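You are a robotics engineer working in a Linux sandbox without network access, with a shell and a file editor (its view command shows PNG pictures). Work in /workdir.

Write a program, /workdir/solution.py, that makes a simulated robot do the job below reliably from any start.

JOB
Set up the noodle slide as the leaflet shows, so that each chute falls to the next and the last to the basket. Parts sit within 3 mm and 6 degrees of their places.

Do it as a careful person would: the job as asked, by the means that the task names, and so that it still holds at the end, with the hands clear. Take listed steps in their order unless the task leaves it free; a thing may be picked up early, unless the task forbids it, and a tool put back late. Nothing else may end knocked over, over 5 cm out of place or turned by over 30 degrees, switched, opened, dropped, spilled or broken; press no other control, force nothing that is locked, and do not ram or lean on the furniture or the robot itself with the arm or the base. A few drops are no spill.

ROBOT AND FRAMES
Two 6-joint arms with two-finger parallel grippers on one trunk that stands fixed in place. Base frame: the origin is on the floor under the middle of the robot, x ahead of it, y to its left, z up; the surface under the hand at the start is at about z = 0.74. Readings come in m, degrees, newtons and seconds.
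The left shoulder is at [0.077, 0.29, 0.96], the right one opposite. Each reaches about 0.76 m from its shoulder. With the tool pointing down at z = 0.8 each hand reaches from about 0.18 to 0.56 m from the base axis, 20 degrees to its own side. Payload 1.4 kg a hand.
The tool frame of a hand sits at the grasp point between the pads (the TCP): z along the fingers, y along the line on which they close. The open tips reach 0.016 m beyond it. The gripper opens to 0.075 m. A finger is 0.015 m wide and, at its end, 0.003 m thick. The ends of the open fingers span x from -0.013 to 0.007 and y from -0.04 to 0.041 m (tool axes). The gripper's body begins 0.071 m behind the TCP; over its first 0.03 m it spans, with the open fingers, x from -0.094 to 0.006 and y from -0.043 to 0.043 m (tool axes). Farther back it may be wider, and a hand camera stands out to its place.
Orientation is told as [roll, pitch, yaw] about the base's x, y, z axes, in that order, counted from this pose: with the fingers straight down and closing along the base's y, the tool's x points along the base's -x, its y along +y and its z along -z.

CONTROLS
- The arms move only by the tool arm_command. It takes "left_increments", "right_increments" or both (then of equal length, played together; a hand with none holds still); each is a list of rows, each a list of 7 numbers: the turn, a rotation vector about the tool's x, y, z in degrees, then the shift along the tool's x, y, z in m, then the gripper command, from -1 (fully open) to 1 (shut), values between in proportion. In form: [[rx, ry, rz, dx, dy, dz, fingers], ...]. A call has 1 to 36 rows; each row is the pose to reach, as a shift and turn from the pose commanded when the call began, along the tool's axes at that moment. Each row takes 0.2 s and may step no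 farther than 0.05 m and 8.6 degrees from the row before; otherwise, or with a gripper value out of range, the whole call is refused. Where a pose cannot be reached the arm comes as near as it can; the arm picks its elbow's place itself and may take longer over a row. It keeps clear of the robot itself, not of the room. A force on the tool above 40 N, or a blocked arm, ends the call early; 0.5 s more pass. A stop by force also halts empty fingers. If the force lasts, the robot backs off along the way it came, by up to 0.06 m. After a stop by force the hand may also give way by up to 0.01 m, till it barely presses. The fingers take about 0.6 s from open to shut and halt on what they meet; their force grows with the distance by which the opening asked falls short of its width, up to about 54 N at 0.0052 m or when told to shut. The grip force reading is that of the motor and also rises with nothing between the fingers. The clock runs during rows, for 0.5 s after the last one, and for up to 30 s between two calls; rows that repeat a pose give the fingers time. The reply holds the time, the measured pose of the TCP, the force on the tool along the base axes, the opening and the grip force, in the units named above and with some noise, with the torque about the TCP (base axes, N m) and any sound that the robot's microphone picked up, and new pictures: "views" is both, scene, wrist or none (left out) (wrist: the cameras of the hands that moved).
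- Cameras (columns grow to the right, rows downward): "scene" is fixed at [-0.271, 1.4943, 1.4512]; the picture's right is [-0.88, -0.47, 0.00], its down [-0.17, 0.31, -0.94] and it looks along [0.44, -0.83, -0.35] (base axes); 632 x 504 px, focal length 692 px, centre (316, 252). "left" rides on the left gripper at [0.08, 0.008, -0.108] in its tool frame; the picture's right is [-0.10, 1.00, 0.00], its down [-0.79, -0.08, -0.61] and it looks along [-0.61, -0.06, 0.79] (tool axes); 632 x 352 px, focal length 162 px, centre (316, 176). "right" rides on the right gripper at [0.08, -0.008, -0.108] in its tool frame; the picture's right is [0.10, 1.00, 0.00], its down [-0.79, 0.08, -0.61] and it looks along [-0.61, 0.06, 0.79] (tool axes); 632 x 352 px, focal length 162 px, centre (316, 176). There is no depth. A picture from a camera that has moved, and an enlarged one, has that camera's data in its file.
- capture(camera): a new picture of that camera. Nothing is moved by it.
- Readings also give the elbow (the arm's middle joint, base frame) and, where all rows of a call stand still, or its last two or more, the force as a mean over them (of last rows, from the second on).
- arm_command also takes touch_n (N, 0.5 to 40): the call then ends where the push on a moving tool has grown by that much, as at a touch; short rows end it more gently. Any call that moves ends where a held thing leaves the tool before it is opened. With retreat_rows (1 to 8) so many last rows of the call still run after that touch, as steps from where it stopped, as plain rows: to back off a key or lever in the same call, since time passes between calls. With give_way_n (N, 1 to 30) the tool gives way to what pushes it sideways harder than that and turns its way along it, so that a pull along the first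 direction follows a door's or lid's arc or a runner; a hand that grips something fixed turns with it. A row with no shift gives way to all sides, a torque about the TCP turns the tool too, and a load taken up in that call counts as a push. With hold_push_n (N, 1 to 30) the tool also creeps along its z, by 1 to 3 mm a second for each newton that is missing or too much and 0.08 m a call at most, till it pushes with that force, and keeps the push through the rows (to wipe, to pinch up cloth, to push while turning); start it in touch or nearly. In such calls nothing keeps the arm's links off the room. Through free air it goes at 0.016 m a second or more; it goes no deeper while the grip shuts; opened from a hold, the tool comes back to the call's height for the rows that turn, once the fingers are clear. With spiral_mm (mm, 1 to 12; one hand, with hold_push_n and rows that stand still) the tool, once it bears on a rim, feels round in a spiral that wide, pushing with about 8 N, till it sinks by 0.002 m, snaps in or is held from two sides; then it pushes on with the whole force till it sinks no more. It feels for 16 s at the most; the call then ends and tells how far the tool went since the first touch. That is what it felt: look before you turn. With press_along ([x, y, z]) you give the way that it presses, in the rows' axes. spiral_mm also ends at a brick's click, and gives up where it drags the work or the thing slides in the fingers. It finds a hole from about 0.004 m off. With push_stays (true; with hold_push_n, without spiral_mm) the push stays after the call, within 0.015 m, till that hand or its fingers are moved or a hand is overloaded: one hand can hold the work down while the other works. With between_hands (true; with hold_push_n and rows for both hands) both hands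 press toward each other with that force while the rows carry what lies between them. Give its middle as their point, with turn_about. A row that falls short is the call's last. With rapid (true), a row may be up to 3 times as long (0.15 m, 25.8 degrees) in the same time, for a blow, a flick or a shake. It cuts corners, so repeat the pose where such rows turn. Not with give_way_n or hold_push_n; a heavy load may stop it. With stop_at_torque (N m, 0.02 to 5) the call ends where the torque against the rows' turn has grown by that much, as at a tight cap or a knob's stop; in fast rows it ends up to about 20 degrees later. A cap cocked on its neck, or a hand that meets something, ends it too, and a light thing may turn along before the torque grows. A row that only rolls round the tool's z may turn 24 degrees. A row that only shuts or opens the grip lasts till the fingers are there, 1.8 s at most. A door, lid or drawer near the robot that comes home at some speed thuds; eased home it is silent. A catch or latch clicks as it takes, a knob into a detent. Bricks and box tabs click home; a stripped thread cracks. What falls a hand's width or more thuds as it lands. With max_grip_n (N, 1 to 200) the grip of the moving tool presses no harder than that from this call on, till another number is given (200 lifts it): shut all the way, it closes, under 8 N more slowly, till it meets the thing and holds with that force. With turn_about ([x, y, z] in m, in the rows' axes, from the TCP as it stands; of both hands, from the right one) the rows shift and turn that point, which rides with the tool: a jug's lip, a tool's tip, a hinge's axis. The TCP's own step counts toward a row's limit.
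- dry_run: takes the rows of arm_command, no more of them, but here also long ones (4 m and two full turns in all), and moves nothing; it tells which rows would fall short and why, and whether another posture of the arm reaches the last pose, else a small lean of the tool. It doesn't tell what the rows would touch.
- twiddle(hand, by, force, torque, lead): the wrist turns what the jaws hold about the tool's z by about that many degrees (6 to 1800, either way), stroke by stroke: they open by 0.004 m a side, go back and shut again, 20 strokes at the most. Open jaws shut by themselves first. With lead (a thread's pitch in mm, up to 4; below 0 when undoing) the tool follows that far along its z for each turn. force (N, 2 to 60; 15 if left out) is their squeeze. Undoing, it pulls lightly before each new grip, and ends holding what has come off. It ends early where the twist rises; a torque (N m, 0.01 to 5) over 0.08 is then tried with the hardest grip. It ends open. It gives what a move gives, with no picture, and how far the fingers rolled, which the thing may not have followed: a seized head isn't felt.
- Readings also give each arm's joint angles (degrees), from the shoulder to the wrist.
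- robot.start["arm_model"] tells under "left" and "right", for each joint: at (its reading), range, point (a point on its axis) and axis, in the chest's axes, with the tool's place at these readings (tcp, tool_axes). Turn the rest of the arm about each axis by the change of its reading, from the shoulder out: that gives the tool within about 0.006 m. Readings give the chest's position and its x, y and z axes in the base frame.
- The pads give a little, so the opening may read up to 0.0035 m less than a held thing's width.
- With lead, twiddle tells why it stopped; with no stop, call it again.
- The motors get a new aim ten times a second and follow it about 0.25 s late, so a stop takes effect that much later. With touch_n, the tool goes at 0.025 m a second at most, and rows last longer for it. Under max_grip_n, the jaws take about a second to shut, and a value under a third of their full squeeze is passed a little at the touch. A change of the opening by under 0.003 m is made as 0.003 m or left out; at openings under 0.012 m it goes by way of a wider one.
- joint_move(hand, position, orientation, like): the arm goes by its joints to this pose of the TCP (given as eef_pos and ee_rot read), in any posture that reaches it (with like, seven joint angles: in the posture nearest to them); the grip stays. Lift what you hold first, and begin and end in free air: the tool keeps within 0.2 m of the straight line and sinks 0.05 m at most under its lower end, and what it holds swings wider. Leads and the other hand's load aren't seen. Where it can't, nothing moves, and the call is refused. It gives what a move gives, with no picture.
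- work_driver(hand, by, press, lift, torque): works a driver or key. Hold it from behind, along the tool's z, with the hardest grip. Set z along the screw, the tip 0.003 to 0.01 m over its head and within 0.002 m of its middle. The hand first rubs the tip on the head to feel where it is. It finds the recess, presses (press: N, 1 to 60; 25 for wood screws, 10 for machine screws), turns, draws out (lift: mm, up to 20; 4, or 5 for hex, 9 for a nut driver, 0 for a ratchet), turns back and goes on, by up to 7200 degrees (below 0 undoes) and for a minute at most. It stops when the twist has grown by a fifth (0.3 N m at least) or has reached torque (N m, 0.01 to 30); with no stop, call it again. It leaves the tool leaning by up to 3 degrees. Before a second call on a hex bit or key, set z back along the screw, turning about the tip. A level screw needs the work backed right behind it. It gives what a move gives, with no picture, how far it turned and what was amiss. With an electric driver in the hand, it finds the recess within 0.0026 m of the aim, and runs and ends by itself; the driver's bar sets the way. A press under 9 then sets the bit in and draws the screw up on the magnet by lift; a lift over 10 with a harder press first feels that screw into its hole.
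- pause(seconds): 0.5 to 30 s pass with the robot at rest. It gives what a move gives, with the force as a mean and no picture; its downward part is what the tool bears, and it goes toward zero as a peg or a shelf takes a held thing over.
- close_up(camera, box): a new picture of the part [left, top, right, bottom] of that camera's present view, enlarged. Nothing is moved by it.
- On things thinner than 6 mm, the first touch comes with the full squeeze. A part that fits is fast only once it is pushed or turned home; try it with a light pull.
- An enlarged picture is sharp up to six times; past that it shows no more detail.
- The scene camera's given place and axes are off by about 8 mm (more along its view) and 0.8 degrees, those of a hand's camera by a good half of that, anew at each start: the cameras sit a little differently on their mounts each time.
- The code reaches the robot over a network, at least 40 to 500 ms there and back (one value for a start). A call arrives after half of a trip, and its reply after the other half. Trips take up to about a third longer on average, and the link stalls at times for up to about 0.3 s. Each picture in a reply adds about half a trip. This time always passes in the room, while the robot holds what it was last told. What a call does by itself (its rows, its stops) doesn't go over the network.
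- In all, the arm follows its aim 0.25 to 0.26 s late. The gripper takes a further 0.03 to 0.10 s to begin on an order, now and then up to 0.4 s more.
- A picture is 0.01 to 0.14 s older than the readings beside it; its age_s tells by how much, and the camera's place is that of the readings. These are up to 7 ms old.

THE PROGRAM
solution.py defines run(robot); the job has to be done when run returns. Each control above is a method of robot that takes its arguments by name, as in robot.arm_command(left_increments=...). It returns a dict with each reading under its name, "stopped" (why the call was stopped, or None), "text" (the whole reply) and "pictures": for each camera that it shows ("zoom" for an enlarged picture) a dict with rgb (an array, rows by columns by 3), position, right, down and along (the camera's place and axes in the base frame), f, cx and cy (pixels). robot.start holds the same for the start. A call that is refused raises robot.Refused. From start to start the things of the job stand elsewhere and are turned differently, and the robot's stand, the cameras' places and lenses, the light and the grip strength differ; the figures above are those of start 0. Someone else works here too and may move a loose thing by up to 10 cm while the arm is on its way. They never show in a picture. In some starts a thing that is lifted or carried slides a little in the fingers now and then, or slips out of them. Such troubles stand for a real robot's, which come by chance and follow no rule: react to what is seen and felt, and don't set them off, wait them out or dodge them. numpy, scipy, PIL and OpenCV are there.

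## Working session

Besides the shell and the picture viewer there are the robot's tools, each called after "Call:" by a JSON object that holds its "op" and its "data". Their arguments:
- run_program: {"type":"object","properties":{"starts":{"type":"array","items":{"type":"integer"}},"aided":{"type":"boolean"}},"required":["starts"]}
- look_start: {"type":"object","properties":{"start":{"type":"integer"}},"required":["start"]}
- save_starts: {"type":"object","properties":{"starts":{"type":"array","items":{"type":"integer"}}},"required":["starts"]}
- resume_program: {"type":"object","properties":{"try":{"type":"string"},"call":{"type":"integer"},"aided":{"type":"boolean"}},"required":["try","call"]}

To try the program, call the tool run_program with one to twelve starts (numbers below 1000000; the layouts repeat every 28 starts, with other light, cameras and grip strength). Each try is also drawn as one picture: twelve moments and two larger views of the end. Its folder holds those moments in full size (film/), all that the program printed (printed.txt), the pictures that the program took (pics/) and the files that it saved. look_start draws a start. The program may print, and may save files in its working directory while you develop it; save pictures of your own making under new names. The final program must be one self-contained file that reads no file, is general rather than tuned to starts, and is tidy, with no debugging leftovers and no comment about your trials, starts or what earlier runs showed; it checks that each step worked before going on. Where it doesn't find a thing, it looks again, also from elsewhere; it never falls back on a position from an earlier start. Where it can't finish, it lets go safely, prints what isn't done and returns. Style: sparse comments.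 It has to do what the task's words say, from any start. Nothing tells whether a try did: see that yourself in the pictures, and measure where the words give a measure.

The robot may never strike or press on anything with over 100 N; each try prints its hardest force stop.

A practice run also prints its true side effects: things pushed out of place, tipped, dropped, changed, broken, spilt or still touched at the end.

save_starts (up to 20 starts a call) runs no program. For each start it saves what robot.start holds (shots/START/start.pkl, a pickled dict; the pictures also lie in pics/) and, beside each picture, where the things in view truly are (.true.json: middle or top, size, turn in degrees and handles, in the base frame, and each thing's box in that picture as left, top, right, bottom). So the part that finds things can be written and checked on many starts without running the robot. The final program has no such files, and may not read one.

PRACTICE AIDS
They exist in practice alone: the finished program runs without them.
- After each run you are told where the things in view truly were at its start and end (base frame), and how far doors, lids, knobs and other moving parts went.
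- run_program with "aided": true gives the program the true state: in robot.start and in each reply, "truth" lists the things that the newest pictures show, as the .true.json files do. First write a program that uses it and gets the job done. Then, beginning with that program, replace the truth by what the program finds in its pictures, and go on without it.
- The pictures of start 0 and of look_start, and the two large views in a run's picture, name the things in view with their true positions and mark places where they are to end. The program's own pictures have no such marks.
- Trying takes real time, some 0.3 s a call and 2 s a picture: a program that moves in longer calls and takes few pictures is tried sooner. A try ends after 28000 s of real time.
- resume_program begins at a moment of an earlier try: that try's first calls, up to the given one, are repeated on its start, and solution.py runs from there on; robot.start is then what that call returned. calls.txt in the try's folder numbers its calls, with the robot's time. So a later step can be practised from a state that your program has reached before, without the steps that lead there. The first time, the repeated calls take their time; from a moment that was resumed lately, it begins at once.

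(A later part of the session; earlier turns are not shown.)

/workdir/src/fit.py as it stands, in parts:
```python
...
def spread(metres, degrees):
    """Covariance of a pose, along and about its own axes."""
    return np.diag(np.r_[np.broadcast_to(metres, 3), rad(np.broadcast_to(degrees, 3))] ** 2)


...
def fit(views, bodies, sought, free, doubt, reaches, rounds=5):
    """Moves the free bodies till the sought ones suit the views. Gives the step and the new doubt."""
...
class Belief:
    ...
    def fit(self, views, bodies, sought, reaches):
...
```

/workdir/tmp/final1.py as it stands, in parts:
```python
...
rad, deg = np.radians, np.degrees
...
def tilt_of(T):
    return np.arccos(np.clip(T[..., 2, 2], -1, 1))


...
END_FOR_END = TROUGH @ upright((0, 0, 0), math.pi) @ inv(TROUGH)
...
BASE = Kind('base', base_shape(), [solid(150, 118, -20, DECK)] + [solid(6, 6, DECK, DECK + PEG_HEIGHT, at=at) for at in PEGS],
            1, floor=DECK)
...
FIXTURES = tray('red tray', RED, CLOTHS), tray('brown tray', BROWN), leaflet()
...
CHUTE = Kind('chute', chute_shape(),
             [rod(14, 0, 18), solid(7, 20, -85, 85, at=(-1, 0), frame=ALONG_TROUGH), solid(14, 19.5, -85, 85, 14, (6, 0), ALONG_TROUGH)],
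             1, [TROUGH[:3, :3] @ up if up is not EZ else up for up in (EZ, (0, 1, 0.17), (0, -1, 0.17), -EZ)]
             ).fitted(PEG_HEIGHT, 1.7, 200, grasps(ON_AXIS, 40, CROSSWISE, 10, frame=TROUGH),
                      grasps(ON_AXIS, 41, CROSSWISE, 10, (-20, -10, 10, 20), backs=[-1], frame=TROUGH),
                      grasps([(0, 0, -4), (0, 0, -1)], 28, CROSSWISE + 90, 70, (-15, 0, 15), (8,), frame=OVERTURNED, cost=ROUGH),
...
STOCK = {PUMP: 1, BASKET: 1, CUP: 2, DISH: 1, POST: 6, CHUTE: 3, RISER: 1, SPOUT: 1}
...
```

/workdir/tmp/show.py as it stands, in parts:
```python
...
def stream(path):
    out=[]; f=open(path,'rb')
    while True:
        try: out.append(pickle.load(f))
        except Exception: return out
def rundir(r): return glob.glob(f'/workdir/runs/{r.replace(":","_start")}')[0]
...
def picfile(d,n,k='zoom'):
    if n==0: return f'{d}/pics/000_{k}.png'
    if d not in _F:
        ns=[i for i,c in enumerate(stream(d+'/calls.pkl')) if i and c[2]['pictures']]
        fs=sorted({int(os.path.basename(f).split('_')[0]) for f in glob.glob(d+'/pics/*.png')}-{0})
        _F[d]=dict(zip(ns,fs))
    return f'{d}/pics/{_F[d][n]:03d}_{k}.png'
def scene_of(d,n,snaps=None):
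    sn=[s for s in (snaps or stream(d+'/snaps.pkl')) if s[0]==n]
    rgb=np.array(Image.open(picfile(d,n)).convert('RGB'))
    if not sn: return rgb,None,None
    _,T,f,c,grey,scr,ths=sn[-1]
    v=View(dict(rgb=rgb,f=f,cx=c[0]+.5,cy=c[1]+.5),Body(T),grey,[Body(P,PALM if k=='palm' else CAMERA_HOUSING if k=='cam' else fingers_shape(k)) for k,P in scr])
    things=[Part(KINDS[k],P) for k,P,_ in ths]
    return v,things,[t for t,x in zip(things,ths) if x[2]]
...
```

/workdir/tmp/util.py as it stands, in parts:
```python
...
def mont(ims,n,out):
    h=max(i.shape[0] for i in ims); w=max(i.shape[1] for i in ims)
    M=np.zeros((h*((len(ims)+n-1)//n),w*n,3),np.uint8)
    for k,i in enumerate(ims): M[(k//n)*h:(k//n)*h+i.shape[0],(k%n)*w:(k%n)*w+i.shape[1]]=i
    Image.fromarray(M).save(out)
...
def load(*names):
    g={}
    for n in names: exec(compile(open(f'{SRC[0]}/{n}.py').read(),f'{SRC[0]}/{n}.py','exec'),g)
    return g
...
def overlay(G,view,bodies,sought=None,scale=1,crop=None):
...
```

View /workdir/tmp/a.png

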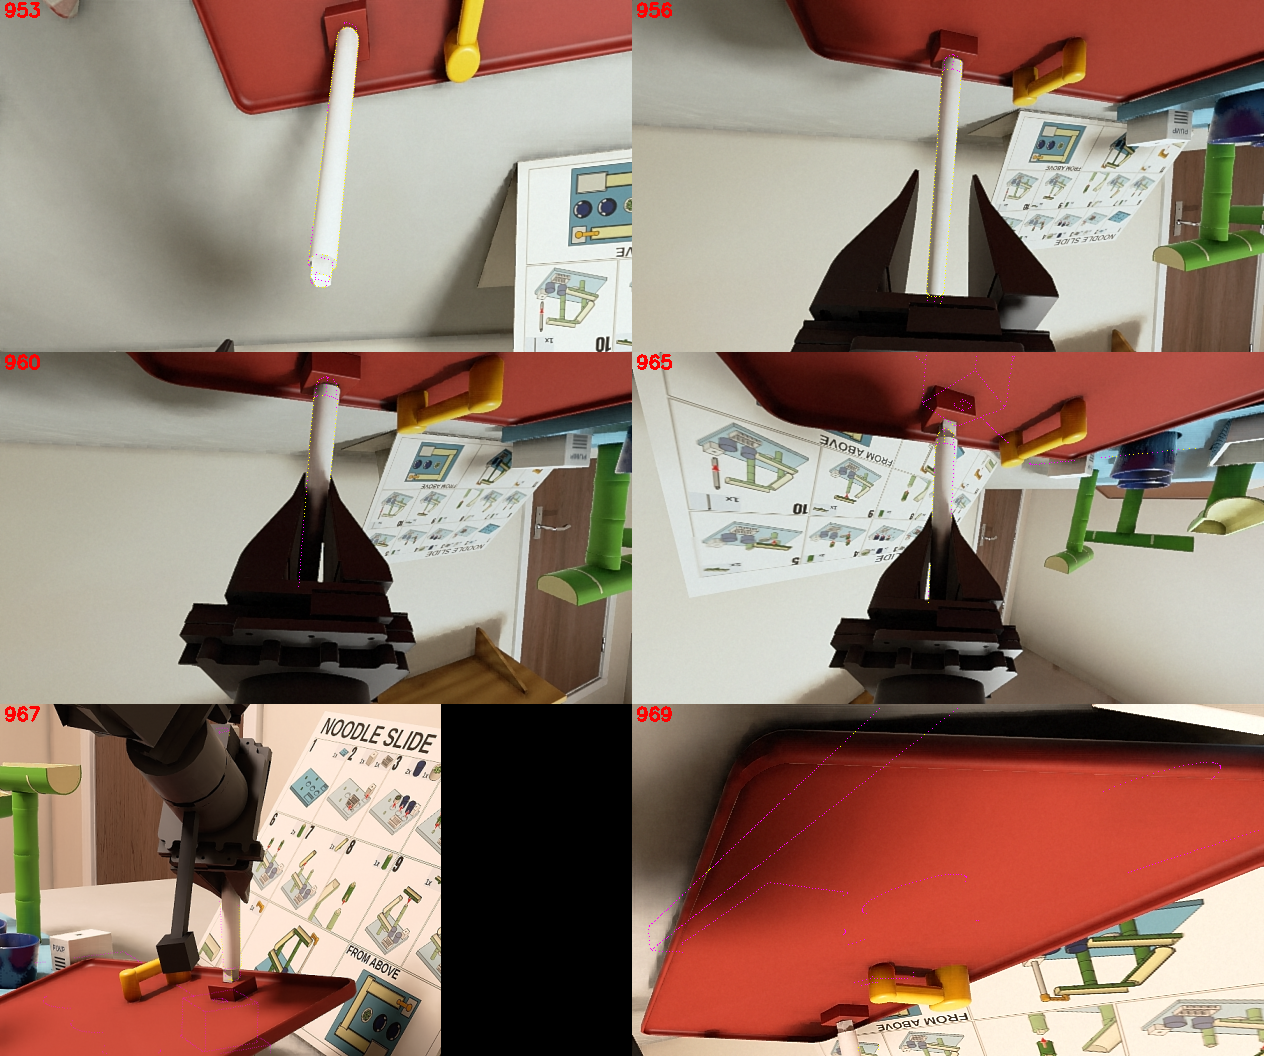

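```bash
cd /workdir && N=90 W=170 ./lg 041:18 660 1090 'PICK|put|BLOCK|SETB|LAG|NOTE|pressed|measured|SLID|lookouts' | head -90
```

```text
665 PICK 11 middle chute left (451 159 743 y-90 t1) lean 3.24 40.0 (371 80 745 y0 t0)
672 put middle chute (371 80 745 y0 t0) 0.17
684 PICK 11 middle chute right (375 84 741 y178 t3) lean 10.79 41.0 False
691 put middle chute slot 5.83
692 lookouts 259 [1. 0.] (np.float64(4.9), np.float64(1.0), np.float64(1.1), array([-124., 214., 35.]))
698 measured 0.76/1297 0.96/207 0.88/17 0.91/483 [0.2 0.2 0.1 0.2 0.1 1.] ERR(1 -0 0 y179 t2/9)
698 in hand 5 [0.57 0.6 0.6] 9 0.72 SLID [-3.7 -0.3 -1. -0. -0.9 0.2]
698 remeasured 0.74/1371 0.96/209 0.86/22 0.93/487 ERR(1 0 0 y179 t2/9)
703 in hand 1 [0.71 0.67 0.67] 3 0.76 SLID [0. 0.1 1. -0.2 0.8 -0.]
703 measured 0.79/1047 0.95/176 0.95/21 0.90/232 [0.2 0.2 0.1 0.2 0.1 0.6] ERR(0 0 0 y-180 t0/10)
703 in hand 3 [0.68 0.64 0.63] 9 0.79 SLID [-0.1 -0.4 -1.5 0.2 -1. 0.1]
703 remeasured 0.79/1069 0.96/169 0.95/21 0.90/233 ERR(0 0 0 y-180 t0/10)
712 in hand 1 [0.71 0.67 0.67] 3 0.78 SLID [-0.1 0.1 1.2 -0.2 0.9 0.]
712 pressed [1.1 0.1 13.6 -0.5 -0.5 -0.4] 13.68
712 BLOCKED [-0.19 0.76] [-0. -0.]
719 measured 0.78/1079 0.97/160 0.96/23 0.92/225 [0.2 0.2 0.1 0.2 0.1 0.9] ERR(1 1 0 y180 t0/10)
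719 in hand 3 [0.61 0.61 0.61] 9 0.77 SLID [-1.5 -0.5 -1.6 0.3 -0.9 0.2]
719 remeasured 0.78/1082 0.96/162 0.96/23 0.92/224 ERR(1 1 -0 y180 t0/10)
728 in hand 1 [0.7 0.67 0.67] 3 0.77 SLID [0. 0.1 1.2 -0.1 0.9 -0.]
728 pressed [1.3 -0.1 13.8 -0.1 -0.7 -0.2] 13.82
728 BLOCKED [0.35 -1.04] [-0. -0.]
734 measured 0.79/1059 0.98/166 0.90/10 0.91/233 [0.2 0.2 0.1 0.2 0.1 0.9] ERR(-0 0 1 y180 t1/10)
734 in hand 3 [0.68 0.63 0.63] 9 0.77 SLID [-0.5 -0.3 -1.5 0.1 -0.9 0.2]
734 remeasured 0.78/1041 0.97/166 0.95/22 0.91/233 ERR(-0 0 1 y180 t1/10)
743 in hand 1 [0.71 0.67 0.67] 3 0.79 SLID [-0.1 0.1 1.3 -0.1 1. -0.1]
743 pressed [1.6 0.7 13.1 -0. -0.7 -0.3] 13.2
743 BLOCKED [-0.99 0.08] [-0. -0.]
749 measured 0.79/1076 0.93/179 0.97/33 0.86/235 [0.2 0.2 0.1 0.2 0.1 0.9] ERR(0 0 0 y180 t0/10)
749 in hand 3 [0.53 0.63 0.63] 9 0.75 SLID [-1.1 -0.5 -2.5 0.1 -0.8 0.3]
749 remeasured 0.78/1075 0.93/180 0.97/33 0.86/237 ERR(0 0 0 y180 t0/10)
757 in hand 1 [0.7 0.67 0.67] 3 0.78 SLID [0.1 0.1 1.4 -0.1 0.8 -0.1]
757 pressed [0.5 1. 13. 0.1 -0.5 -0.2] 13.0
757 BLOCKED [2.14 1.12] [-0. -0.]
762 measured 0.79/1054 0.95/176 0.96/25 0.92/236 [0.2 0.2 0.1 0.2 0.1 0.9] ERR(0 0 1 y180 t0/10)
762 in hand 3 [0.67 0.62 0.62] 9 0.76 SLID [-0.6 -0.2 -1.9 0.1 -0.6 0.1]
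762 remeasured 0.78/1010 0.95/177 0.96/26 0.92/237 ERR(0 0 1 y180 t0/10)
768 in hand 1 [0.69 0.67 0.66] 3 0.77 SLID [0.1 0.1 1.4 -0.1 0.9 -0.1]
768 pressed [1. -0.2 14.3 -0.5 -0.4 -0.2] 14.36
768 BLOCKED [1.15 -0.44] [-0. -0.]
773 measured 0.80/1062 0.94/172 0.96/23 0.93/229 [0.2 0.2 0.1 0.2 0.1 0.9] ERR(0 1 0 y180 t0/10)
780 in hand 1 [0.71 0.68 0.68] 3 0.76 SLID [-0.1 0.2 1.3 -0. 1.1 -0.1]
780 pressed [0.9 0.8 14.1 -0.7 -0.7 -0.3] 14.15
780 BLOCKED [-1.93 -0.95] [0. -0.]
781 SETBACK the chute does not go in 
782 put middle chute slot 5.46
784 lookouts 262 [1. 0.] (np.float64(5.0), np.float64(1.0), np.float64(1.1), array([-159., 190., 35.]))
790 measured 0.78/1359 0.94/210 0.94/16 0.94/508 [0.2 0.2 0.1 0.2 0.1 1.] ERR(0 0 0 y180 t1/10)
790 in hand 5 [0.68 0.63 0.63] 9 0.76 SLID [-0.1 -0.2 -2. 0.4 -0.9 0.1]
790 remeasured 0.78/1382 0.93/210 0.94/16 0.94/509 ERR(0 0 0 y180 t0/10)
795 in hand 1 [0.72 0.68 0.68] 3 0.78 SLID [-0.1 0.1 1.1 -0.2 0.9 -0.]
795 measured 0.78/992 0.93/183 0.96/23 0.90/241 [0.1 0.2 0.1 0.2 0.1 0.6] ERR(-0 1 1 y180 t1/10)
795 in hand 3 [0.68 0.63 0.63] 9 0.77 SLID [-0.4 -0.3 -1.5 -0.1 -0.9 0.1]
795 remeasured 0.78/1022 0.94/183 0.96/23 0.90/243 ERR(-0 1 1 y180 t1/10)
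805 in hand 1 [0.72 0.69 0.68] 3 0.78 SLID [-0.1 0.1 1.2 -0. 1. -0.1]
805 pressed [1.6 0.4 12.8 -0.1 -0.9 -0.2] 12.85
805 BLOCKED [-0.27 0.15] [0. -0.]
812 measured 0.80/1029 0.97/180 0.95/21 0.91/237 [0.2 0.2 0.1 0.2 0.1 0.9] ERR(0 0 0 y-180 t1/10)
821 in hand 1 [0.72 0.69 0.69] 3 0.76 SLID [-0.1 0.1 1.3 -0.1 1. -0.1]
821 pressed [1.2 0.7 14.3 -0.3 -0.5 -0.2] 14.35
821 BLOCKED [0.74 -0.29] [-0. -0.]
827 measured 0.79/1014 0.96/178 0.96/23 0.94/235 [0.2 0.2 0.1 0.2 0.1 0.9] ERR(-0 1 1 y180 t1/10)
827 in hand 3 [0.68 0.63 0.63] 9 0.77 SLID [-0.8 -0.3 -1.9 -0.1 -0.8 0.2]
827 remeasured 0.79/1022 0.96/163 0.96/23 0.93/233 ERR(-0 1 1 y180 t1/10)
835 in hand 1 [0.72 0.69 0.68] 3 0.79 SLID [-0. 0.1 1.3 0. 1. -0.1]
835 pressed [0.2 0.4 14. -0.3 -0.7 -0.2] 14.06
835 BLOCKED [-1.21 -0.01] [0. -0.]
842 measured 0.77/1033 0.92/167 0.96/23 0.91/247 [0.2 0.2 0.1 0.2 0.1 0.9] ERR(0 1 0 y-180 t1/10)
842 in hand 3 [0.63 0.6 0.6] 9 0.7 SLID [-0.6 -0.4 -2. 0.2 -1. 0.2]
842 remeasured 0.75/1029 0.93/160 0.96/23 0.90/248 ERR(0 1 0 y-180 t1/10)
852 in hand 1 [0.71 0.68 0.68] 3 0.76 SLID [-0.1 0.1 1.4 -0.2 1. -0.1]
852 pressed [0.8 -0. 12.9 0. -0.7 -0.5] 12.99
852 BLOCKED [0.11 1.16] [-0. -0.]
858 measured 0.80/1038 0.92/176 0.95/21 0.91/239 [0.2 0.2 0.1 0.2 0.1 0.9] ERR(0 1 0 y180 t1/10)
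858 in hand 3 [0.68 0.63 0.63] 9 0.77 SLID [-0.7 -0.4 -1.8 -0.2 -0.9 0.2]
858 remeasured 0.80/1043 0.92/180 0.95/22 0.92/237 ERR(0 1 0 y180 t1/10)
865 in hand 1 [0.71 0.68 0.68] 3 0.77 SLID [-0.1 0.1 1.4 -0. 1. -0.1]
865 pressed [0.1 0.3 13.9 -0.2 -0.5 -0.2] 13.95
865 BLOCKED [-0.32 -1.28] [0. -0.]
872 measured 0.81/1016 0.94/178 0.95/22 0.89/242 [0.2 0.2 0.1 0.2 0.1 0.9] ERR(0 1 0 y180 t1/10)
880 in hand 1 [0.71 0.68 0.68] 3 0.77 SLID [-0.2 0.1 1.3 -0. 1. -0.1]
880 pressed [1.5 0.6 13.4 -0.3 -0.9 -0.4] 13.51
880 BLOCKED [1.92 0.45] [0. -0.]
881 SETBACK the chute does not go in 
882 put middle chute slot 5.88
884 lookouts 263 [1. 0.] (np.float64(5.0), np.float64(1.0), np.float64(1.1), array([-159., 190., 35.]))
890 measured 0.77/1354 0.95/198 0.94/16 0.94/500 [0.2 0.2 0.1 0.2 0.1 1.] ERR(0 1 1 y180 t0/10)
890 in hand 5 [0.67 0.62 0.62] 9 0.74 SLID [-0.9 -0.4 -1.8 0.6 -0.8 0.2]
890 remeasured 0.77/1345 0.94/213 0.94/16 0.94/502 ERR(0 1 1 y180 t0/10)
895 in hand 1 [0.71 0.67 0.67] 3 0.78 SLID [-0. 0.1 1.2 -0.2 1. -0.1]
895 measured 0.78/995 0.95/177 0.95/20 0.91/243 [0.1 0.2 0.1 0.2 0.1 0.6] ERR(0 1 1 y179 t1/10)
```

```bash
cd /workdir && N=40 W=170 ./lg 041:18 660 692 | grep -v 'rehearse\|step\|creep'; sed -n 122,215p src/seek.py; sed -n 64,112p src/parts.py | grep -n "def chute_shape" -A22; cd tmp; python3 show.py 041:18 665 684 686 690 695 696
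```

```text
660 snug/proud 0.82 0.82 [-0.1 -0.3 0.2 -0.1 0.1 -0.3]
660 stock post 0.98 427
660 seated? post [-0.1 -0.2 0.2 -0.1 0.1 -0.4] 0.98 426 ERR(0 1 0 y-0 t0/0)
660 aim 11 middle chute left (454 159 745 y-89 t1) lean 3.12 40.0 (371 80 745 y0 t0)
660 go left 1 0.02 (350 435 1173 y25 t105)
661 go right 1 0.02 (350 -435 1173 y-25 t105)
662 go left 1 0.02 (436 166 880 y153 t180)
664 inspect 0.95 328 [0.1 -3.9 -1.9 -0.5 0.2 -0.1] (450 159 744 y-90 t1) ERR(-4 1 -1 y-1 t1/0)
665 near chute 0.88 224
665 PICK 11 middle chute left (451 159 743 y-90 t1) lean 3.24 40.0 (371 80 745 y0 t0)
665 go left 1 0.02 (452 160 839 y-127 t177)
667 wide 0.65 0.67
667 close 0.65 262 [0.7 0.6 0.4 0. 0.3 0.2] (451 158 744 y-89 t1) ERR(-3 0 -1 y-1 t1/0)
669 reach [0.9 -0.1 -2.4 -0.1 -0.2 -0.] [0.4 0.3 -0.5 -0. 0. 0.]
670 width 39.4 40.0
671 gripped 0.88 [0.3 0. 0.1 0.8 -0.2 -0.1] [0.2 1.1 0.4 1.6 0.3 0.3]
672 put middle chute (371 80 745 y0 t0) 0.17
672 go left 2 0.02 (372 80 821 y-21 t178)
674 in hand 1 [0.72 0.67 0.67] 3 0.87 [0. -0. -0.1 0.1 0.1 0.]
681 aim 11 middle chute right (371 80 745 y0 t0) lean 26.73 41.0 False
681 go left 2 0.02 (350 435 1173 y25 t105)
682 go right 1 0.02 (357 65 880 y51 t177)
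684 tight 0.84 0.69
684 inspect 0.87 256 [4. 4. -5.1 3.5 0.4 177.4] (374 84 740 y177 t2) ERR(3 4 -5 y177 t2/0)
684 PICK 11 middle chute right (375 84 741 y178 t3) lean 10.79 41.0 False
684 go right 1 0.02 (384 75 833 y-115 t169)
686 close 0.73 288 [1.6 2. 1.2 0.2 -1.5 1.6] (373 82 742 y179 t4) ERR(2 2 -3 y179 t4/0)
688 reach [-0.3 2.4 -1.2 0.7 0.2 0.3] [-0.7 0.3 -0.1 -0.2 0.1 0.2]
689 width 38.6 41.0
690 gripped 0.85 [0.4 -2.2 6. 2.5 -4.7 0.] [0.2 0.8 0.5 1. 0.4 0.2]
691 put middle chute slot 5.83
691 go right 2 0.02 (540 -110 931 y71 t173)
692 lookouts 259 [1. 0.] (np.float64(4.9), np.float64(1.0), np.float64(1.1), array([-124., 214., 35.]))
692 go left 1 0.02 (394 -27 910 y-95 t126)
                        if (np.abs(apply(inv(t.T), points)[..., :2]) < t.shape.high[:2]).all(-1).any()] + [0])


def overlap(part, things):
    points = apply(part.place(), part.kind.core)
    return max([np.mean(distance(points, block) < (-0.005 if thing.kind in FIXTURES[:2] else 0.001))
                for thing in things if thing is not part for block in thing.solids()] + [0])


def socket_shows(view, things, pump):
    """From -1 to 1: whether the pump's top is plain round a dark middle; 0 if it is hidden anyway."""
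    spots = grid(np.linspace(-0.017, 0.017, 25), np.linspace(-0.022, 0.022, 31), [PUMP_HEIGHT / 1000])
    X, aside = apply(inv(view.camera.place()) @ pump.place(), spots), np.abs(spots[:, :2]).max(1)
    pixels = view.pixels(X)
    seen = view.inside(pixels, 2) & (view.trace(view.rays(pixels), things)[0] > X[:, 2] - 0.001)
    if seen.mean() < 0.5 or seen[aside < 0.0045].mean() < 0.5:
        return 0
    light = np.log(8 + view.smooth[tuple(np.round(pixels[seen]).astype(int).T[::-1])].mean(1))
    middle, face = light[aside[seen] < 0.0045], light[aside[seen] > 0.008]
    dark, blotchy = np.median(face) - np.percentile(middle, 30), np.median(face) - np.percentile(face, 2.5)
    return 2 * ramp(dark - 1.8 * blotchy, 0, 0.25) - 1


def settle(views, things, part, starts, doubt, reaches):
    """Moves a part to the best fit from several starts."""
    tries, bodies = [], [t for t in things if t is not part] + [part]
    for part.T in starts:
        fit(views, bodies, [part], [part], doubt, reaches)
        worth = part.detail
        if part.kind is CHUTE:  # tilted, a chute looks much like itself end for end
            worth -= 0.3 * min(tilt_of(part.T), rad(10))
        if part.kind is PUMP and len(views) == 1:
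            worth += 0.2 * socket_shows(views[0], bodies, part)
        tries.append((worth, dict(vars(part))))
    vars(part).update(max(tries, key=lambda t: t[0])[1])
    return part


def lookalikes(part):
    """Poses that a rough look may have mistaken for the part's."""
    kind, poses = part.kind, part.T @ upright((0, 0, 0), rad([0, 30, -30] if len(part.kind.turns) == 4 else [0]))
    if kind is CHUTE:
        poses, foot = [part.T, part.T @ END_FOR_END], apply(part.T, TROUGH[:3, 3]) - TROUGH[:3, 3]
        return poses + [upright(foot, yaw_of(T)) for T in poses if tilt_of(part.T) < rad(20)]
    if kind is RISER and tilt_of(part.T) > rad(30):
        return [part.T @ shift(z=z) for z in (0, 0.02, -0.02, 0.04, -0.04)]
    flips = {PUMP: [90, 180, 270], POST: [180] * int(tilt_of(part.T) > rad(30))}.get(kind, [])
    return [T @ shift(z=0.025) @ pose(about(EX, rad(angle))) @ shift(z=-0.025) for angle in [0] + flips for T in poses]


def tumble(views, things, part):
    """Tries a part as leaning on something. Gives the doubt that goes with that, if it then suits the views better."""
    before, floor = dict(vars(part)), apply(part.T, part.shape.points)[:, 2].min()
    place, doubt = np.r_[apply(part.T, part.shape.middle)[:2], floor], level_doubt(part.T, [0.008, 0.008, 0.005], [12, 12, 15])
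    tips = rot(np.r_[grid(*[[-0.35, 0, 0.35]] * 2, [0]), grid(*[[-0.12, 0.12]] * 2, [0])])
    settle(views, things, part, [moved(part.kind.resting(R @ part.T[:3, :3]), place) for R in tips], doubt, (20, 10, 5, 3))
    if part.detail > before['detail'] + 0.06 and apply(part.T, part.shape.points)[:, 2].min() > TABLE - 0.005:
        return doubt
    vars(part).update(before)


def candidates(survey, things, kind, rest, height, tilt, most):
    """Parts fitted at the likeliest places. Any long edge looks like a lying riser, so each edge gets only one try."""
    tried, slender = [], kind is RISER and rest[2, 2] < 0.9
    for starts in survey.guesses(kind, rest, height):
        part = Part(kind, starts[0])
        centre, leaning = apply(part.T, kind.shape.middle), tilt > 5
        level = height if leaning else level_at(centre if kind in STOCK else apply(part.T, kind.core), things)
        starts = [moved(T, (level - height) * EZ) for T in starts]
        part.T = starts[0]
        free = overlap(part, things + tried if slender else things) < (0.3 if leaning else 0.1)
        if free and abs(level - height) < 0.01 and (level == TABLE or kind in STOCK) and len(tried) < most + 20 * slender:
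            doubt = level_doubt(part.T, [0.006, 0.006, 0.006 if leaning else 0.002], [tilt, tilt, 15])
            tried.append(settle(survey.showing(part), things, part, starts, doubt, (10, 5, 3)))
    return tried


def find(survey, things, kind, count, enough):
    """Adds up to `count` things of a kind; it is sought lying in other ways, on the base or leaning only if need be."""
    found, parts, loose = [], [], kind in STOCK

    def accept(least):
        parts.sort(key=lambda part: -part.match)
        for part in parts:
            if len(found) < count and part.match > least and part.seen > 30 and part not in found and overlap(part, found) < 0.1:
                found.append(part)

    for rests, height, tilt in ((kind.rests[:1], 0.003, 1.5), (kind.rests[1:], 0.003, 1.5),
                                (kind.rests * loose, BASE.floor, 1.5), (kind.leanings() * loose, 0.004, 12)):
        if len(found) < count:
            parts += [part for rest in rests
                      for part in candidates(survey, things + found, kind, rest, TABLE + height, tilt, count - len(found) + 3)]
            accept(0.75)
    if len(found) < count and loose:
4:def chute_shape():
5-    a = np.linspace(0, math.pi, 15)
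6-
7-    def bowl(r):
8-        return np.r_[[(-r, 8)], np.c_[-r * np.cos(a), -r * np.sin(a)], [(r, 8)]]
9-
10-    def ring(section, x):
11-        return 1000 * apply(TROUGH, np.c_[np.full(len(section), x), section] / 1000)
12-
13-    def wall(outer, inner, x):
14-        return ring(np.r_[bowl(outer), [(18.8, 8)], bowl(inner)[::-1], [(-18.8, 8)]], x)
15-
16-    def seam(x, way):
17-        rings = [ring(np.r_[bowl(r), bowl(r)[::-1]], x) for r in (20, 18.8, 17)]
18-        return loft(rings[::way], [GREEN, CREAM][::way], ghost=[0, 1])
19-
20-    dam, hub = bowl(17.01), np.zeros((17, 2))
21-    return Shape(loft([wall(18.8, 18.8, -85), wall(20, 17, -85), wall(20, 17, 85), wall(18.8, 18.8, 85)],
22-                      [[GREEN] * 17 + [CREAM] * 18 + [GREEN]] * 3), seam(-85, 1), seam(85, 1),
23-                 loft([ring(hub, -84.99), ring(dam, -84.99), ring(dam, -81.5), ring(hub, -81.5)], CREAM),
24-                 turned([(0, 0), (14, 0), (14, 17.6)], GREEN))
25-
26-
```

View /workdir/tmp/a.png

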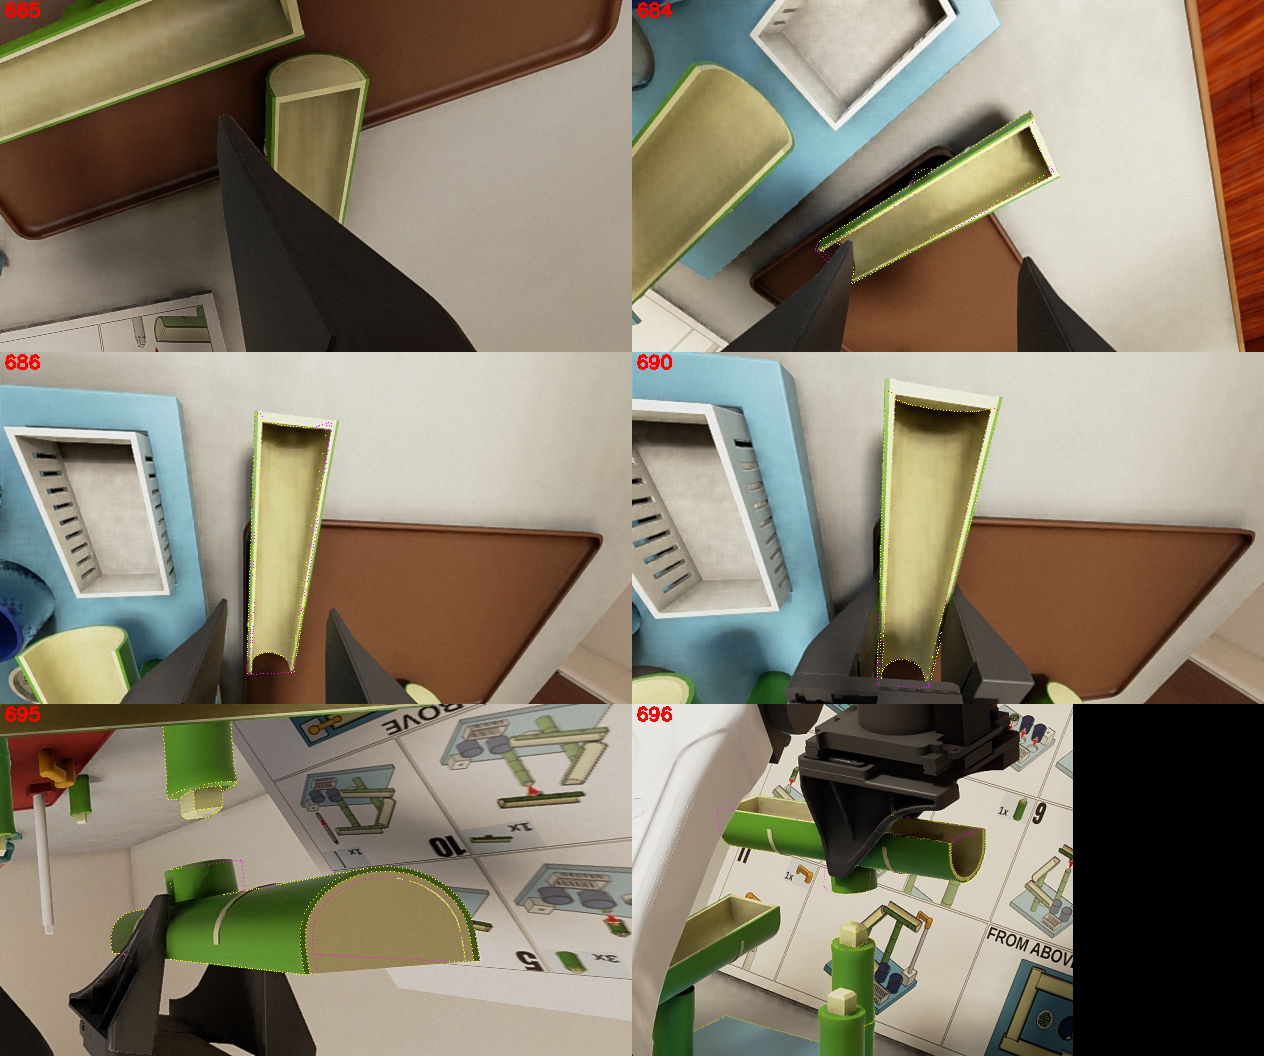

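```bash
cd /workdir && N=75 W=170 ./lg 041:18 983 1090 | grep -v 'step\|creep\|snug\|stock\|seated'; cd tmp; python3 show.py 041:18 1000 1020 1029 1062 1072 1078
```

```text
983 SETBACK the chute does not go in 
984 put middle chute (373 82 742 y179 t4) 2.75
984 go left 1 0.02 (350 435 1173 y25 t105)
985 go right 2 0.02 (380 84 807 y-141 t173)
987 in hand 1 [0.71 0.66 0.68] 3 0.81 [-0.1 -0. 0.3 -0.1 0.3 0.1]
988 rehearse 14.5 [-1.8 0.1 16.3 -0.1 0.4 -0.4] True [0. 0.6 1.8]
989 rehearse 9.0 [-1. -0.3 9.6 -0.1 0.1 -0.2] True [0.8 0.7 0.3]
995 aim 11 middle chute left (373 82 742 y179 t4) lean 53.7 41.0 False
995 go right 2 0.02 (350 -435 1173 y-25 t105)
996 go left 1 0.02 (359 93 880 y135 t180)
998 tight 0.73 0.66
998 wide 0.8 0.7
998 inspect 0.8 220 [-1.1 2. -3.9 -0.7 -2.3 0.4] (374 80 738 y180 t7) ERR(-0 -1 -7 y-179 t7/0)
998 PICK 11 middle chute left (374 80 738 y179 t7) lean 51.07 41.0 False
998 go left 2 0.02 (353 73 812 y22 t129)
1000 wide 0.34 0.3
1000 close 0.87 193 [9.4 -2. 7.4 0.2 -4.1 0.1] (365 82 747 y180 t11) ERR(-7 1 1 y-179 t11/0)
1000 PICK 11 middle chute left (365 82 747 y180 t11) lean 47.01 41.0 False
1000 go left 1 0.02 (350 75 821 y23 t133)
1002 close 0.83 216 [-1.3 -0.7 0.3 0.2 0. 0.] (367 83 747 y180 t11) ERR(-6 2 1 y-179 t11/0)
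1004 reach [1.2 -2.1 0. -0.3 -0.1 -0.5] [-1.3 -0.4 0.1 0.1 0. 0.2]
1005 width 39.8 41.0
1006 gripped 0.1 [0.9 -0.6 0.6 -1.5 -0.2 0.4] [1.2 2.5 0.8 2. 0.6 1.7]
1007 put middle chute slot 0.31
1007 go left 2 0.02 (536 -128 940 y-67 t122)
1008 lookouts 91 [1. 0.] (np.float64(1.7), np.float64(1.0), np.float64(0.5), array([-396., 0., 56.]))
1008 go right 1 0.02 (251 -173 886 y-35 t146)
1014 in hand 1 [0.13 0.66 0.66] 3 0.77 SLID [10.1 -1.2 5.1 1.9 7.4 -0.8]
1014 measured 0.31/673 0.93/210 0.96/47 0.94/594 [0.2 0.5 0.1 0.3 0.1 1.] ERR(5 3 8 y-177 t8/11)
1014 in hand 5 [0.31 0.25 0.45] 9 0.57 SLID [-8.9 4.7 -7.8 -0.7 -6.5 -1.1]
1014 remeasured 0.66/752 0.89/232 0.98/48 0.91/618 ERR(0 0 0 y-179 t1/11)
1015 rehearse 22.0 [-2.7 1.5 20.3 0.4 0.3 -0.2] False [1.5 -1.1 2.]
1016 rehearse 16.5 [-0.2 0.1 16.6 0.2 0.2 0.] True [2.3 -1.9 1.8]
1019 in hand 1 [0.13 0.66 0.66] 3 0.76 SLID [10.8 -0.6 5.1 0.1 7.1 -0.]
1019 measured 0.24/674 0.85/225 0.97/29 0.89/132 [0.2 0.5 0.1 0.3 0.1 0.6] ERR(-2 0 8 y178 t6/10)
1019 in hand 3 [0.26 0.23 0.52] 9 0.65 SLID [-9.1 3.1 -6.9 -1.2 -6.9 0.8]
1019 remeasured 0.71/714 0.90/211 0.97/29 0.90/130 ERR(-1 0 0 y-180 t2/10)
1020 rehearse 16.5 [1.2 -0.5 14.2 -0.2 0.1 0.2] False [2.5 -2. 0.]
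1021 rehearse 16.5 [1.9 -0.4 16.3 -0.2 -0.4 0.1] False [-1.8 0. -1.6]
1022 rehearse 16.5 [-0.2 -0.2 14.4 -0.1 -0.2 -0.] True [6.9 -4.8 0.5]
1025 in hand 1 [0.11 0.66 0.66] 3 0.78 SLID [10.9 -0.4 5.3 0.7 7.2 -0.8]
1025 pressed [1.6 -6.7 24.3 -7.7 -2.7 -1.2] 25.01
1025 BLOCKED [-0.17 -0.15] [0. -0.]
1027 rehearse 16.5 [4.1 -4. 22.7 -1.5 -1.4 -0.2] False [3.1 -2.8 2.4]
1028 rehearse 16.5 [3.2 -4.5 22.1 -1.2 -1.4 -0.6] False [4.6 -3.4 5.1]
1029 rehearse 16.5 [2.5 -2.2 21.6 -0.7 -1. -0.3] False [3.1 -2.8 6.7]
1030 LAG [-19.1 9.2 -3.1 -1.6 -3.7 2.2]
1030 SETBACK the arm fell short 
1031 LAG [23.2 -13.3 5.6 2.3 4.1 -2.3]
1031 SETBACK the arm fell short 
1032 put middle chute slot 10.09
1032 go right 1 0.02 (350 -435 1173 y-25 t105)
1033 go left 1 0.02 (539 -125 928 y-67 t129)
1034 lookouts 89 [1. 0.] (np.float64(1.7), np.float64(1.0), np.float64(0.5), array([-396., 0., 56.]))
1034 go right 1 0.02 (251 -174 886 y-35 t146)
1040 in hand 1 [0.57 0.61 0.61] 3 0.76 SLID [-2.3 -0.3 6.2 -0.4 1.3 -0.4]
1040 measured 0.27/746 0.75/255 0.92/86 0.88/613 [0.3 0.5 0.2 0.2 0.1 1.1] ERR(1 -2 12 y-177 t1/2)
1040 in hand 5 [0.26 0.23 0.5] 9 0.63 SLID [-9.5 0.8 -10.8 0.4 -7.9 0.4]
1040 remeasured 0.69/800 0.88/221 0.99/83 0.96/573 ERR(0 1 0 y-179 t8/2)
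1041 rehearse 22.0 [4.1 0.7 25.4 0.9 -0.1 0.8] False [3.8 -3. -1.3]
1042 rehearse 16.5 [-1.6 0. 14.6 -0.4 -0. -0.2] False [7. -5. -0.3]
1043 rehearse 16.5 [-2.5 0.2 14.6 -0.3 0.1 -0.3] False [7. -4.4 0.3]
1044 rehearse 16.5 [-1.1 0.7 21.5 -0.4 0. -0.2] False [-6.9 4.7 -1.4]
1045 rehearse 16.5 [0.1 -0.3 19. -0.3 0.1 -0.1] True [-2.3 1.7 -1.5]
1048 in hand 1 [0.08 0.66 0.66] 3 0.77 SLID [12.2 -1. 6.2 0.4 8.1 0.3]
1048 measured 0.24/620 0.91/219 0.95/21 0.80/142 [0.2 0.5 0.1 0.3 0.1 0.7] ERR(-2 0 9 y177 t8/10)
1048 in hand 3 [0.24 0.15 0.44] 9 0.58 SLID [-8.2 5.7 -10.5 -3.1 -7.6 -1.3]
1048 remeasured 0.73/717 0.90/205 0.95/22 0.84/145 ERR(-1 -0 1 y180 t1/10)
1049 rehearse 16.5 [0.3 2.7 13.8 0. -0.8 0.3] False [5.1 -3.3 -0.4]
```

View /workdir/runs/041_start18/film.png

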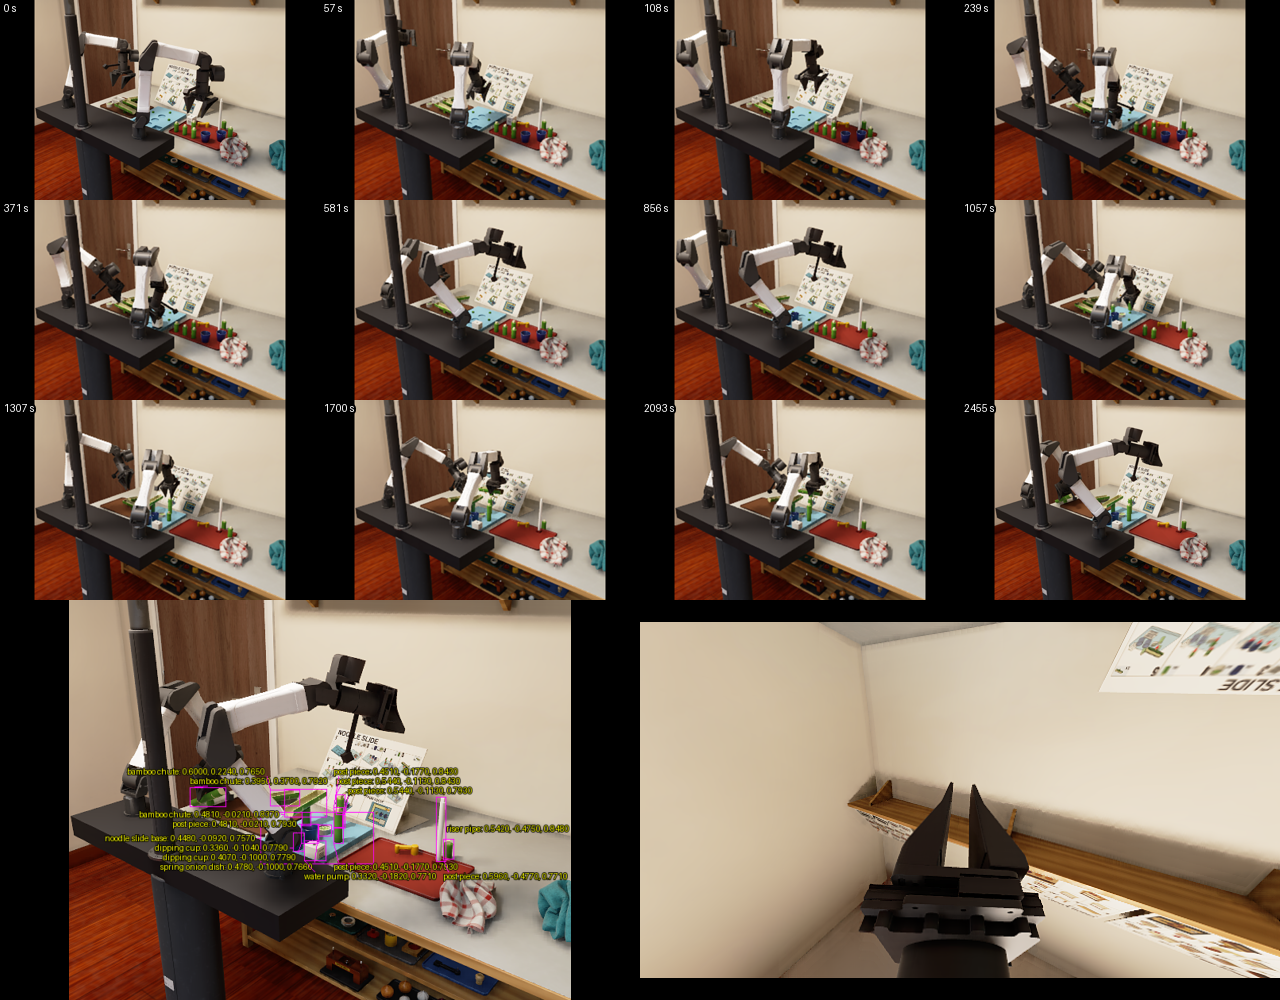

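```bash
cd /workdir && sed -n '/^class Outline/,/^def motion/p' src/fit.py | head -150; sed -n '/^def fit(/,/^class Belief/p' src/fit.py
```

```text
class Outline:
    """Points on a body's visible edges in a view, and the picture's edges near them."""

    def __init__(self, view, body, bodies, spacing=4.0):
        self.view, self.body = view, body
        shape, D = body.shape, inv(view.camera.place()) @ body.place()
        facing = (shape.normals * (inv(D)[:3, 3] - shape.ends[:, :1])).sum(2) > 0
        rim = facing[:, 0] != facing[:, 1]
        edges = np.flatnonzero(rim | facing.all(1) & shape.crease)
        ends = apply(D, shape.ends[edges])
        length = norm(ends[:, 1] - ends[:, 0]) * view.f / np.maximum(ends[..., 2].min(1), 0.08)
        count = np.ceil(length / spacing).astype(int)
        e = np.repeat(edges, count)
        s = (np.arange(len(e)) - np.repeat(np.cumsum(count) - count, count) + 0.5) / np.repeat(count, count)
        along = shape.ends[e, 1] - shape.ends[e, 0]
        P = shape.ends[e, 0] + s[:, None] * along
        X = apply(D, P)
        p = view.pixels(X)
        tangent = view.pixels(apply(D, P + 1e-4 * unit(along))) - p
        normal = unit(tangent)[:, ::-1] * [1, -1]
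        face = np.where(facing[e, 0], 0, 1)
        into = view.pixels(apply(D, P + 1e-4 * shape.inward[e, face])) - p
        normal *= np.where((normal * into).sum(1) > 0, -1, 1)[:, None]
        cell = np.c_[np.floor(p / (0.7 * spacing)), np.round(1.3 * normal)]
        keep = np.flatnonzero((X[:, 2] > 0.03) & view.inside(p, 3))
        if len(keep):
            keep = keep[view.trace(view.rays(p[keep]), bodies)[0] > X[keep, 2] - 0.0008]
            keep = keep[np.unique(cell[keep], axis=0, return_index=True)[1]]
        faint = ~rim[e] & (shape.sides[e, 0] == shape.sides[e, 1])
        if len(keep):
            i, j = keep[spatial.cKDTree(p[keep]).query_pairs(4.5, output_type='ndarray')].T
            gap = np.abs(((p[i] - p[j]) * normal[i]).sum(1))
            crowded = (np.abs((normal[i] * normal[j]).sum(1)) > 0.9) & (gap > 0.6) & (gap < 3.2)
            keep = keep[~(faint[keep] & np.isin(keep, np.r_[i[crowded], j[crowded]]))]
        self.P, self.p, self.normal, self.rim = P[keep], p[keep], normal[keep], rim[e[keep]]
        self.sheen = int(0.002 * view.f / max(D[2, 3], 0.1))  # so far in, a glossy flank mirrors its surroundings
        beside = np.concatenate([self.p - 2 * self.normal, self.p + 2 * self.normal])
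        self.inner, self.outer = view.trace(view.rays(beside), bodies if len(keep) else [])[1].reshape(2, -1)

    def __len__(self):
        return len(self.P)

    def search(self, reach):
        """The likeliest edges on each normal: where they lie, and how well they suit."""
        t = np.arange(-reach - 3 - self.sheen, reach + 4, dtype=np.float32)
        line = self.p[:, None] + t[:, None] * self.normal[:, None]
        side = self.normal[:, None, ::-1] * [1, -1]
        colour = sum(cv2.remap(self.view.smooth, (line + k * side).astype(np.float32), None, cv2.INTER_LINEAR,
                               borderMode=cv2.BORDER_REPLICATE) for k in (-1.5, 0, 1.5)) / 3
        painted = self.paint_suits(colour)
        t, line, colour = t[self.sheen:], line[:, self.sheen:], colour[:, self.sheen:]
        slope = norm(colour[:, 3:-1] - colour[:, 1:-3]) / 2
        before, at, after = slope[:, :-2], slope[:, 1:-1], slope[:, 2:]
        contrast = at / (2.5 + 0.03 * colour[:, 3:-3].mean(2))
        suits = np.where((at > before) & (at >= after), contrast ** 3 / (1 + contrast ** 3), 0)
        suits *= painted * self.view.inside(line[:, 3:-3], 2)
        where = t[3:-3] + 0.5 * (before - after) / np.minimum(before - 2 * at + after, -1e-6)
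        best = np.argsort(-suits, axis=1)[:, :max(5, reach // 4)]
        self.where, self.suits = np.take_along_axis(where, best, 1), np.take_along_axis(suits, best, 1)

    def paint_suits(self, colour):
        like, rows = likeness(colour, self.view.grey), np.arange(len(colour))
        inner, outer, k = self.inner[:, None], self.outer[:, None], self.sheen
        own, shade = like[rows, :, self.inner], 0.6 * ramp(colour.max(2), 75, 45)
        within = np.where(inner == OTHER, 0.5, np.maximum(own[:, k + 1:-5], 0.6 * own[:, 1:-5 - k] * self.rim[:, None]))
        foreign = 1 - own[:, k + 5:-1] * np.where(np.isin(inner, (WHITE, CREAM, BLACK)), 0.5, 1)
        beyond = np.where(outer == OTHER, foreign, like[rows, k + 5:-1, self.outer])
        return (0.05 + 0.95 * np.maximum(within, shade[:, k + 1:-5])) * (0.25 + 0.75 * np.maximum(beyond, shade[:, k + 5:-1]))

    def linearise(self):
        """How far each point has moved along its normal, and the derivative by the body's pose."""
        D = inv(self.view.camera.place()) @ self.body.place()
        X = apply(D, self.P)
        z = np.maximum(X[:, 2:], 1e-2)
        g = np.c_[self.normal, -(self.normal * X[:, :2] / z).sum(1)] * self.view.f / z @ D[:3, :3]
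        return ((self.view.pixels(X) - self.p) * self.normal).sum(1), np.c_[g, np.cross(self.P, g)]

    def pull(self, now, width):
        """Weight of each point, and the way to the edge that it most likely belongs to."""
        gap = self.where - now[..., None]
        w = self.suits * np.exp(-0.5 * (gap / np.reshape(width, (-1, 1))) ** 2)
        total = w.sum(-1)
        return total / (total + 0.15), (w * gap).sum(-1) / (total + 1e-9)

    def trust(self, width):
        """Neighbouring points err together, so each counts for less than one."""
        return 1 / ((0.5 + 0.3 * width) ** 2 * max(4.0, len(self) / 40))


def outlines_of(views, bodies, sought, reach):
    outlines = [o for o in (Outline(v, b, bodies) for v in views for b in sought) if len(o)]
    for outline in outlines:
        outline.search(reach)
    return outlines


def grade(sought, outlines):
    for body in sought:
        own = [o for o in outlines if o.body is body]
        weight = np.concatenate([o.pull(o.linearise()[0], 1.0)[0] for o in own] + [[0]])
        rim = np.concatenate([o.rim for o in own] + [[True]])
        body.seen, body.match, body.detail = rim.sum(), np.mean(weight[rim] > 0.5), weight.mean()


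def motion(body, place, free):
def fit(views, bodies, sought, free, doubt, reaches, rounds=5):
    """Moves the free bodies till the sought ones suit the views. Gives the step and the new doubt."""
    stiffness, taken = inv(doubt), np.zeros(len(doubt))
    for stage, reach in enumerate(reaches):
        outlines = outlines_of(views, bodies, sought, reach)
        levers = [motion(o.body, o.body.place(), free) - motion(o.view.camera, o.body.place(), free) for o in outlines]
        limits = [1.5 + 2 * np.sqrt(np.abs((J @ (M @ inv(stiffness) @ M.T) * J).sum(1)))
                  for M, (_, J) in zip(levers, map(Outline.linearise, outlines))]
        last = reaches[stage + 1] / 3 if stage + 1 < len(reaches) else 0.8
        for widest in np.geomspace(reach / 2, last, rounds):
            H, b = stiffness.copy(), -stiffness @ taken
            for outline, M, limit in zip(outlines, levers, limits):
                now, J = outline.linearise()
                width = np.minimum(limit, widest)
                weight, gap = outline.pull(now, width)
                weight *= outline.trust(width)
                H += M.T @ (J.T @ (J * weight[:, None])) @ M
                b += M.T @ (J.T @ (weight * gap))
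            doubt = inv(H)
            step = doubt @ b
            taken += step
            for body, d in zip(free, step.reshape(-1, 6)):
                body.step(d)
    grade(sought, outlines)
    return taken, (doubt + doubt.T) / 2


def cast_about(views, bodies, body, doubt, reach, starts=40):
    """Moves one body to the best of the poses that are reached from many starts within its doubt."""
    outlines = outlines_of(views, bodies, [body], reach)
    slopes, stiffness = [o.linearise()[1] for o in outlines], inv(doubt)
    x = np.random.default_rng(0).multivariate_normal(np.zeros(6), doubt, starts)
    x[0] = 0
    for width in np.geomspace(reach / 5, 1.5, 10):
        H, b = np.tile(stiffness, (starts, 1, 1)), -x @ stiffness
        worth = (x * b).sum(1) / 2
        for outline, J in zip(outlines, slopes):
            weight, gap = outline.pull(x @ J.T, width)
            worth += weight.sum(1) / 2
            weight *= outline.trust(width)
            H += (J.T * weight[:, None]) @ J
            b += (weight * gap) @ J
        x = x + np.linalg.solve(H, b[..., None])[..., 0]
    body.step(x[worth.argmax()])
    return body.T


class Belief:
```

```bash
cd /workdir/tmp && cat > tw.py <<'EOF'
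from show import *
G=load('kin','shape','colour','fit','parts','arm','seek'); globals().update(G)
import show; show.__dict__.update(G); show.KINDS={k.name:k for k in (*STOCK,*FIXTURES,BASE)}
d=rundir('041:18'); snaps=stream(d+'/snaps.pkl'); picfile(d,min(s[0] for s in snaps if s[0])); ims=[]
for n in (684,686,690,998,1002,1006,694,695,696):
    v,things,sought=scene_of(d,n,snaps)
    if things is None: continue
    p=[t for t in sought if t.kind is CHUTE]
    if not p: continue
    p=p[0]; T0=p.T; out=[]
    for T in (T0,T0@END_FOR_END):
        p.T=T; fit([v],things,[p],[p],spread(0.003,2),(10,5,3)); out.append('%.2f %.2f %d t%.0f z%.0f'%(p.match,p.detail,p.seen,deg(tilt_of(p.T)),1000*p.T[2,3]))
        if n in(684,998): ims.append(overlay(G,v,things,[p]))
    print(n,'wrong',out[0],'| right',out[1])
mont(ims,2,'/workdir/tmp/a.png')
EOF
python3 tw.py
```

```text
684 wrong 0.90 0.73 261 t6 z743 | right 0.85 0.66 272 t5 z743
686 wrong 0.85 0.67 294 t10 z747 | right 0.91 0.63 252 t1 z745
690 wrong 0.86 0.72 298 t9 z747 | right 0.81 0.72 279 t2 z745
998 wrong 0.78 0.70 226 t8 z738 | right 0.72 0.64 243 t1 z739
1002 wrong 0.81 0.72 218 t11 z747 | right 0.84 0.73 320 t1 z747
1006 wrong 0.74 0.64 78 t4 z756 | right 0.00 0.00 1 t2 z747
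694 wrong 0.76 0.69 302 t2 z900 | right 0.88 0.73 280 t9 z899
695 wrong 0.62 0.62 307 t2 z898 | right 0.83 0.69 327 t9 z899
696 wrong 0.80 0.68 360 t2 z898 | right 0.85 0.73 339 t9 z899
```

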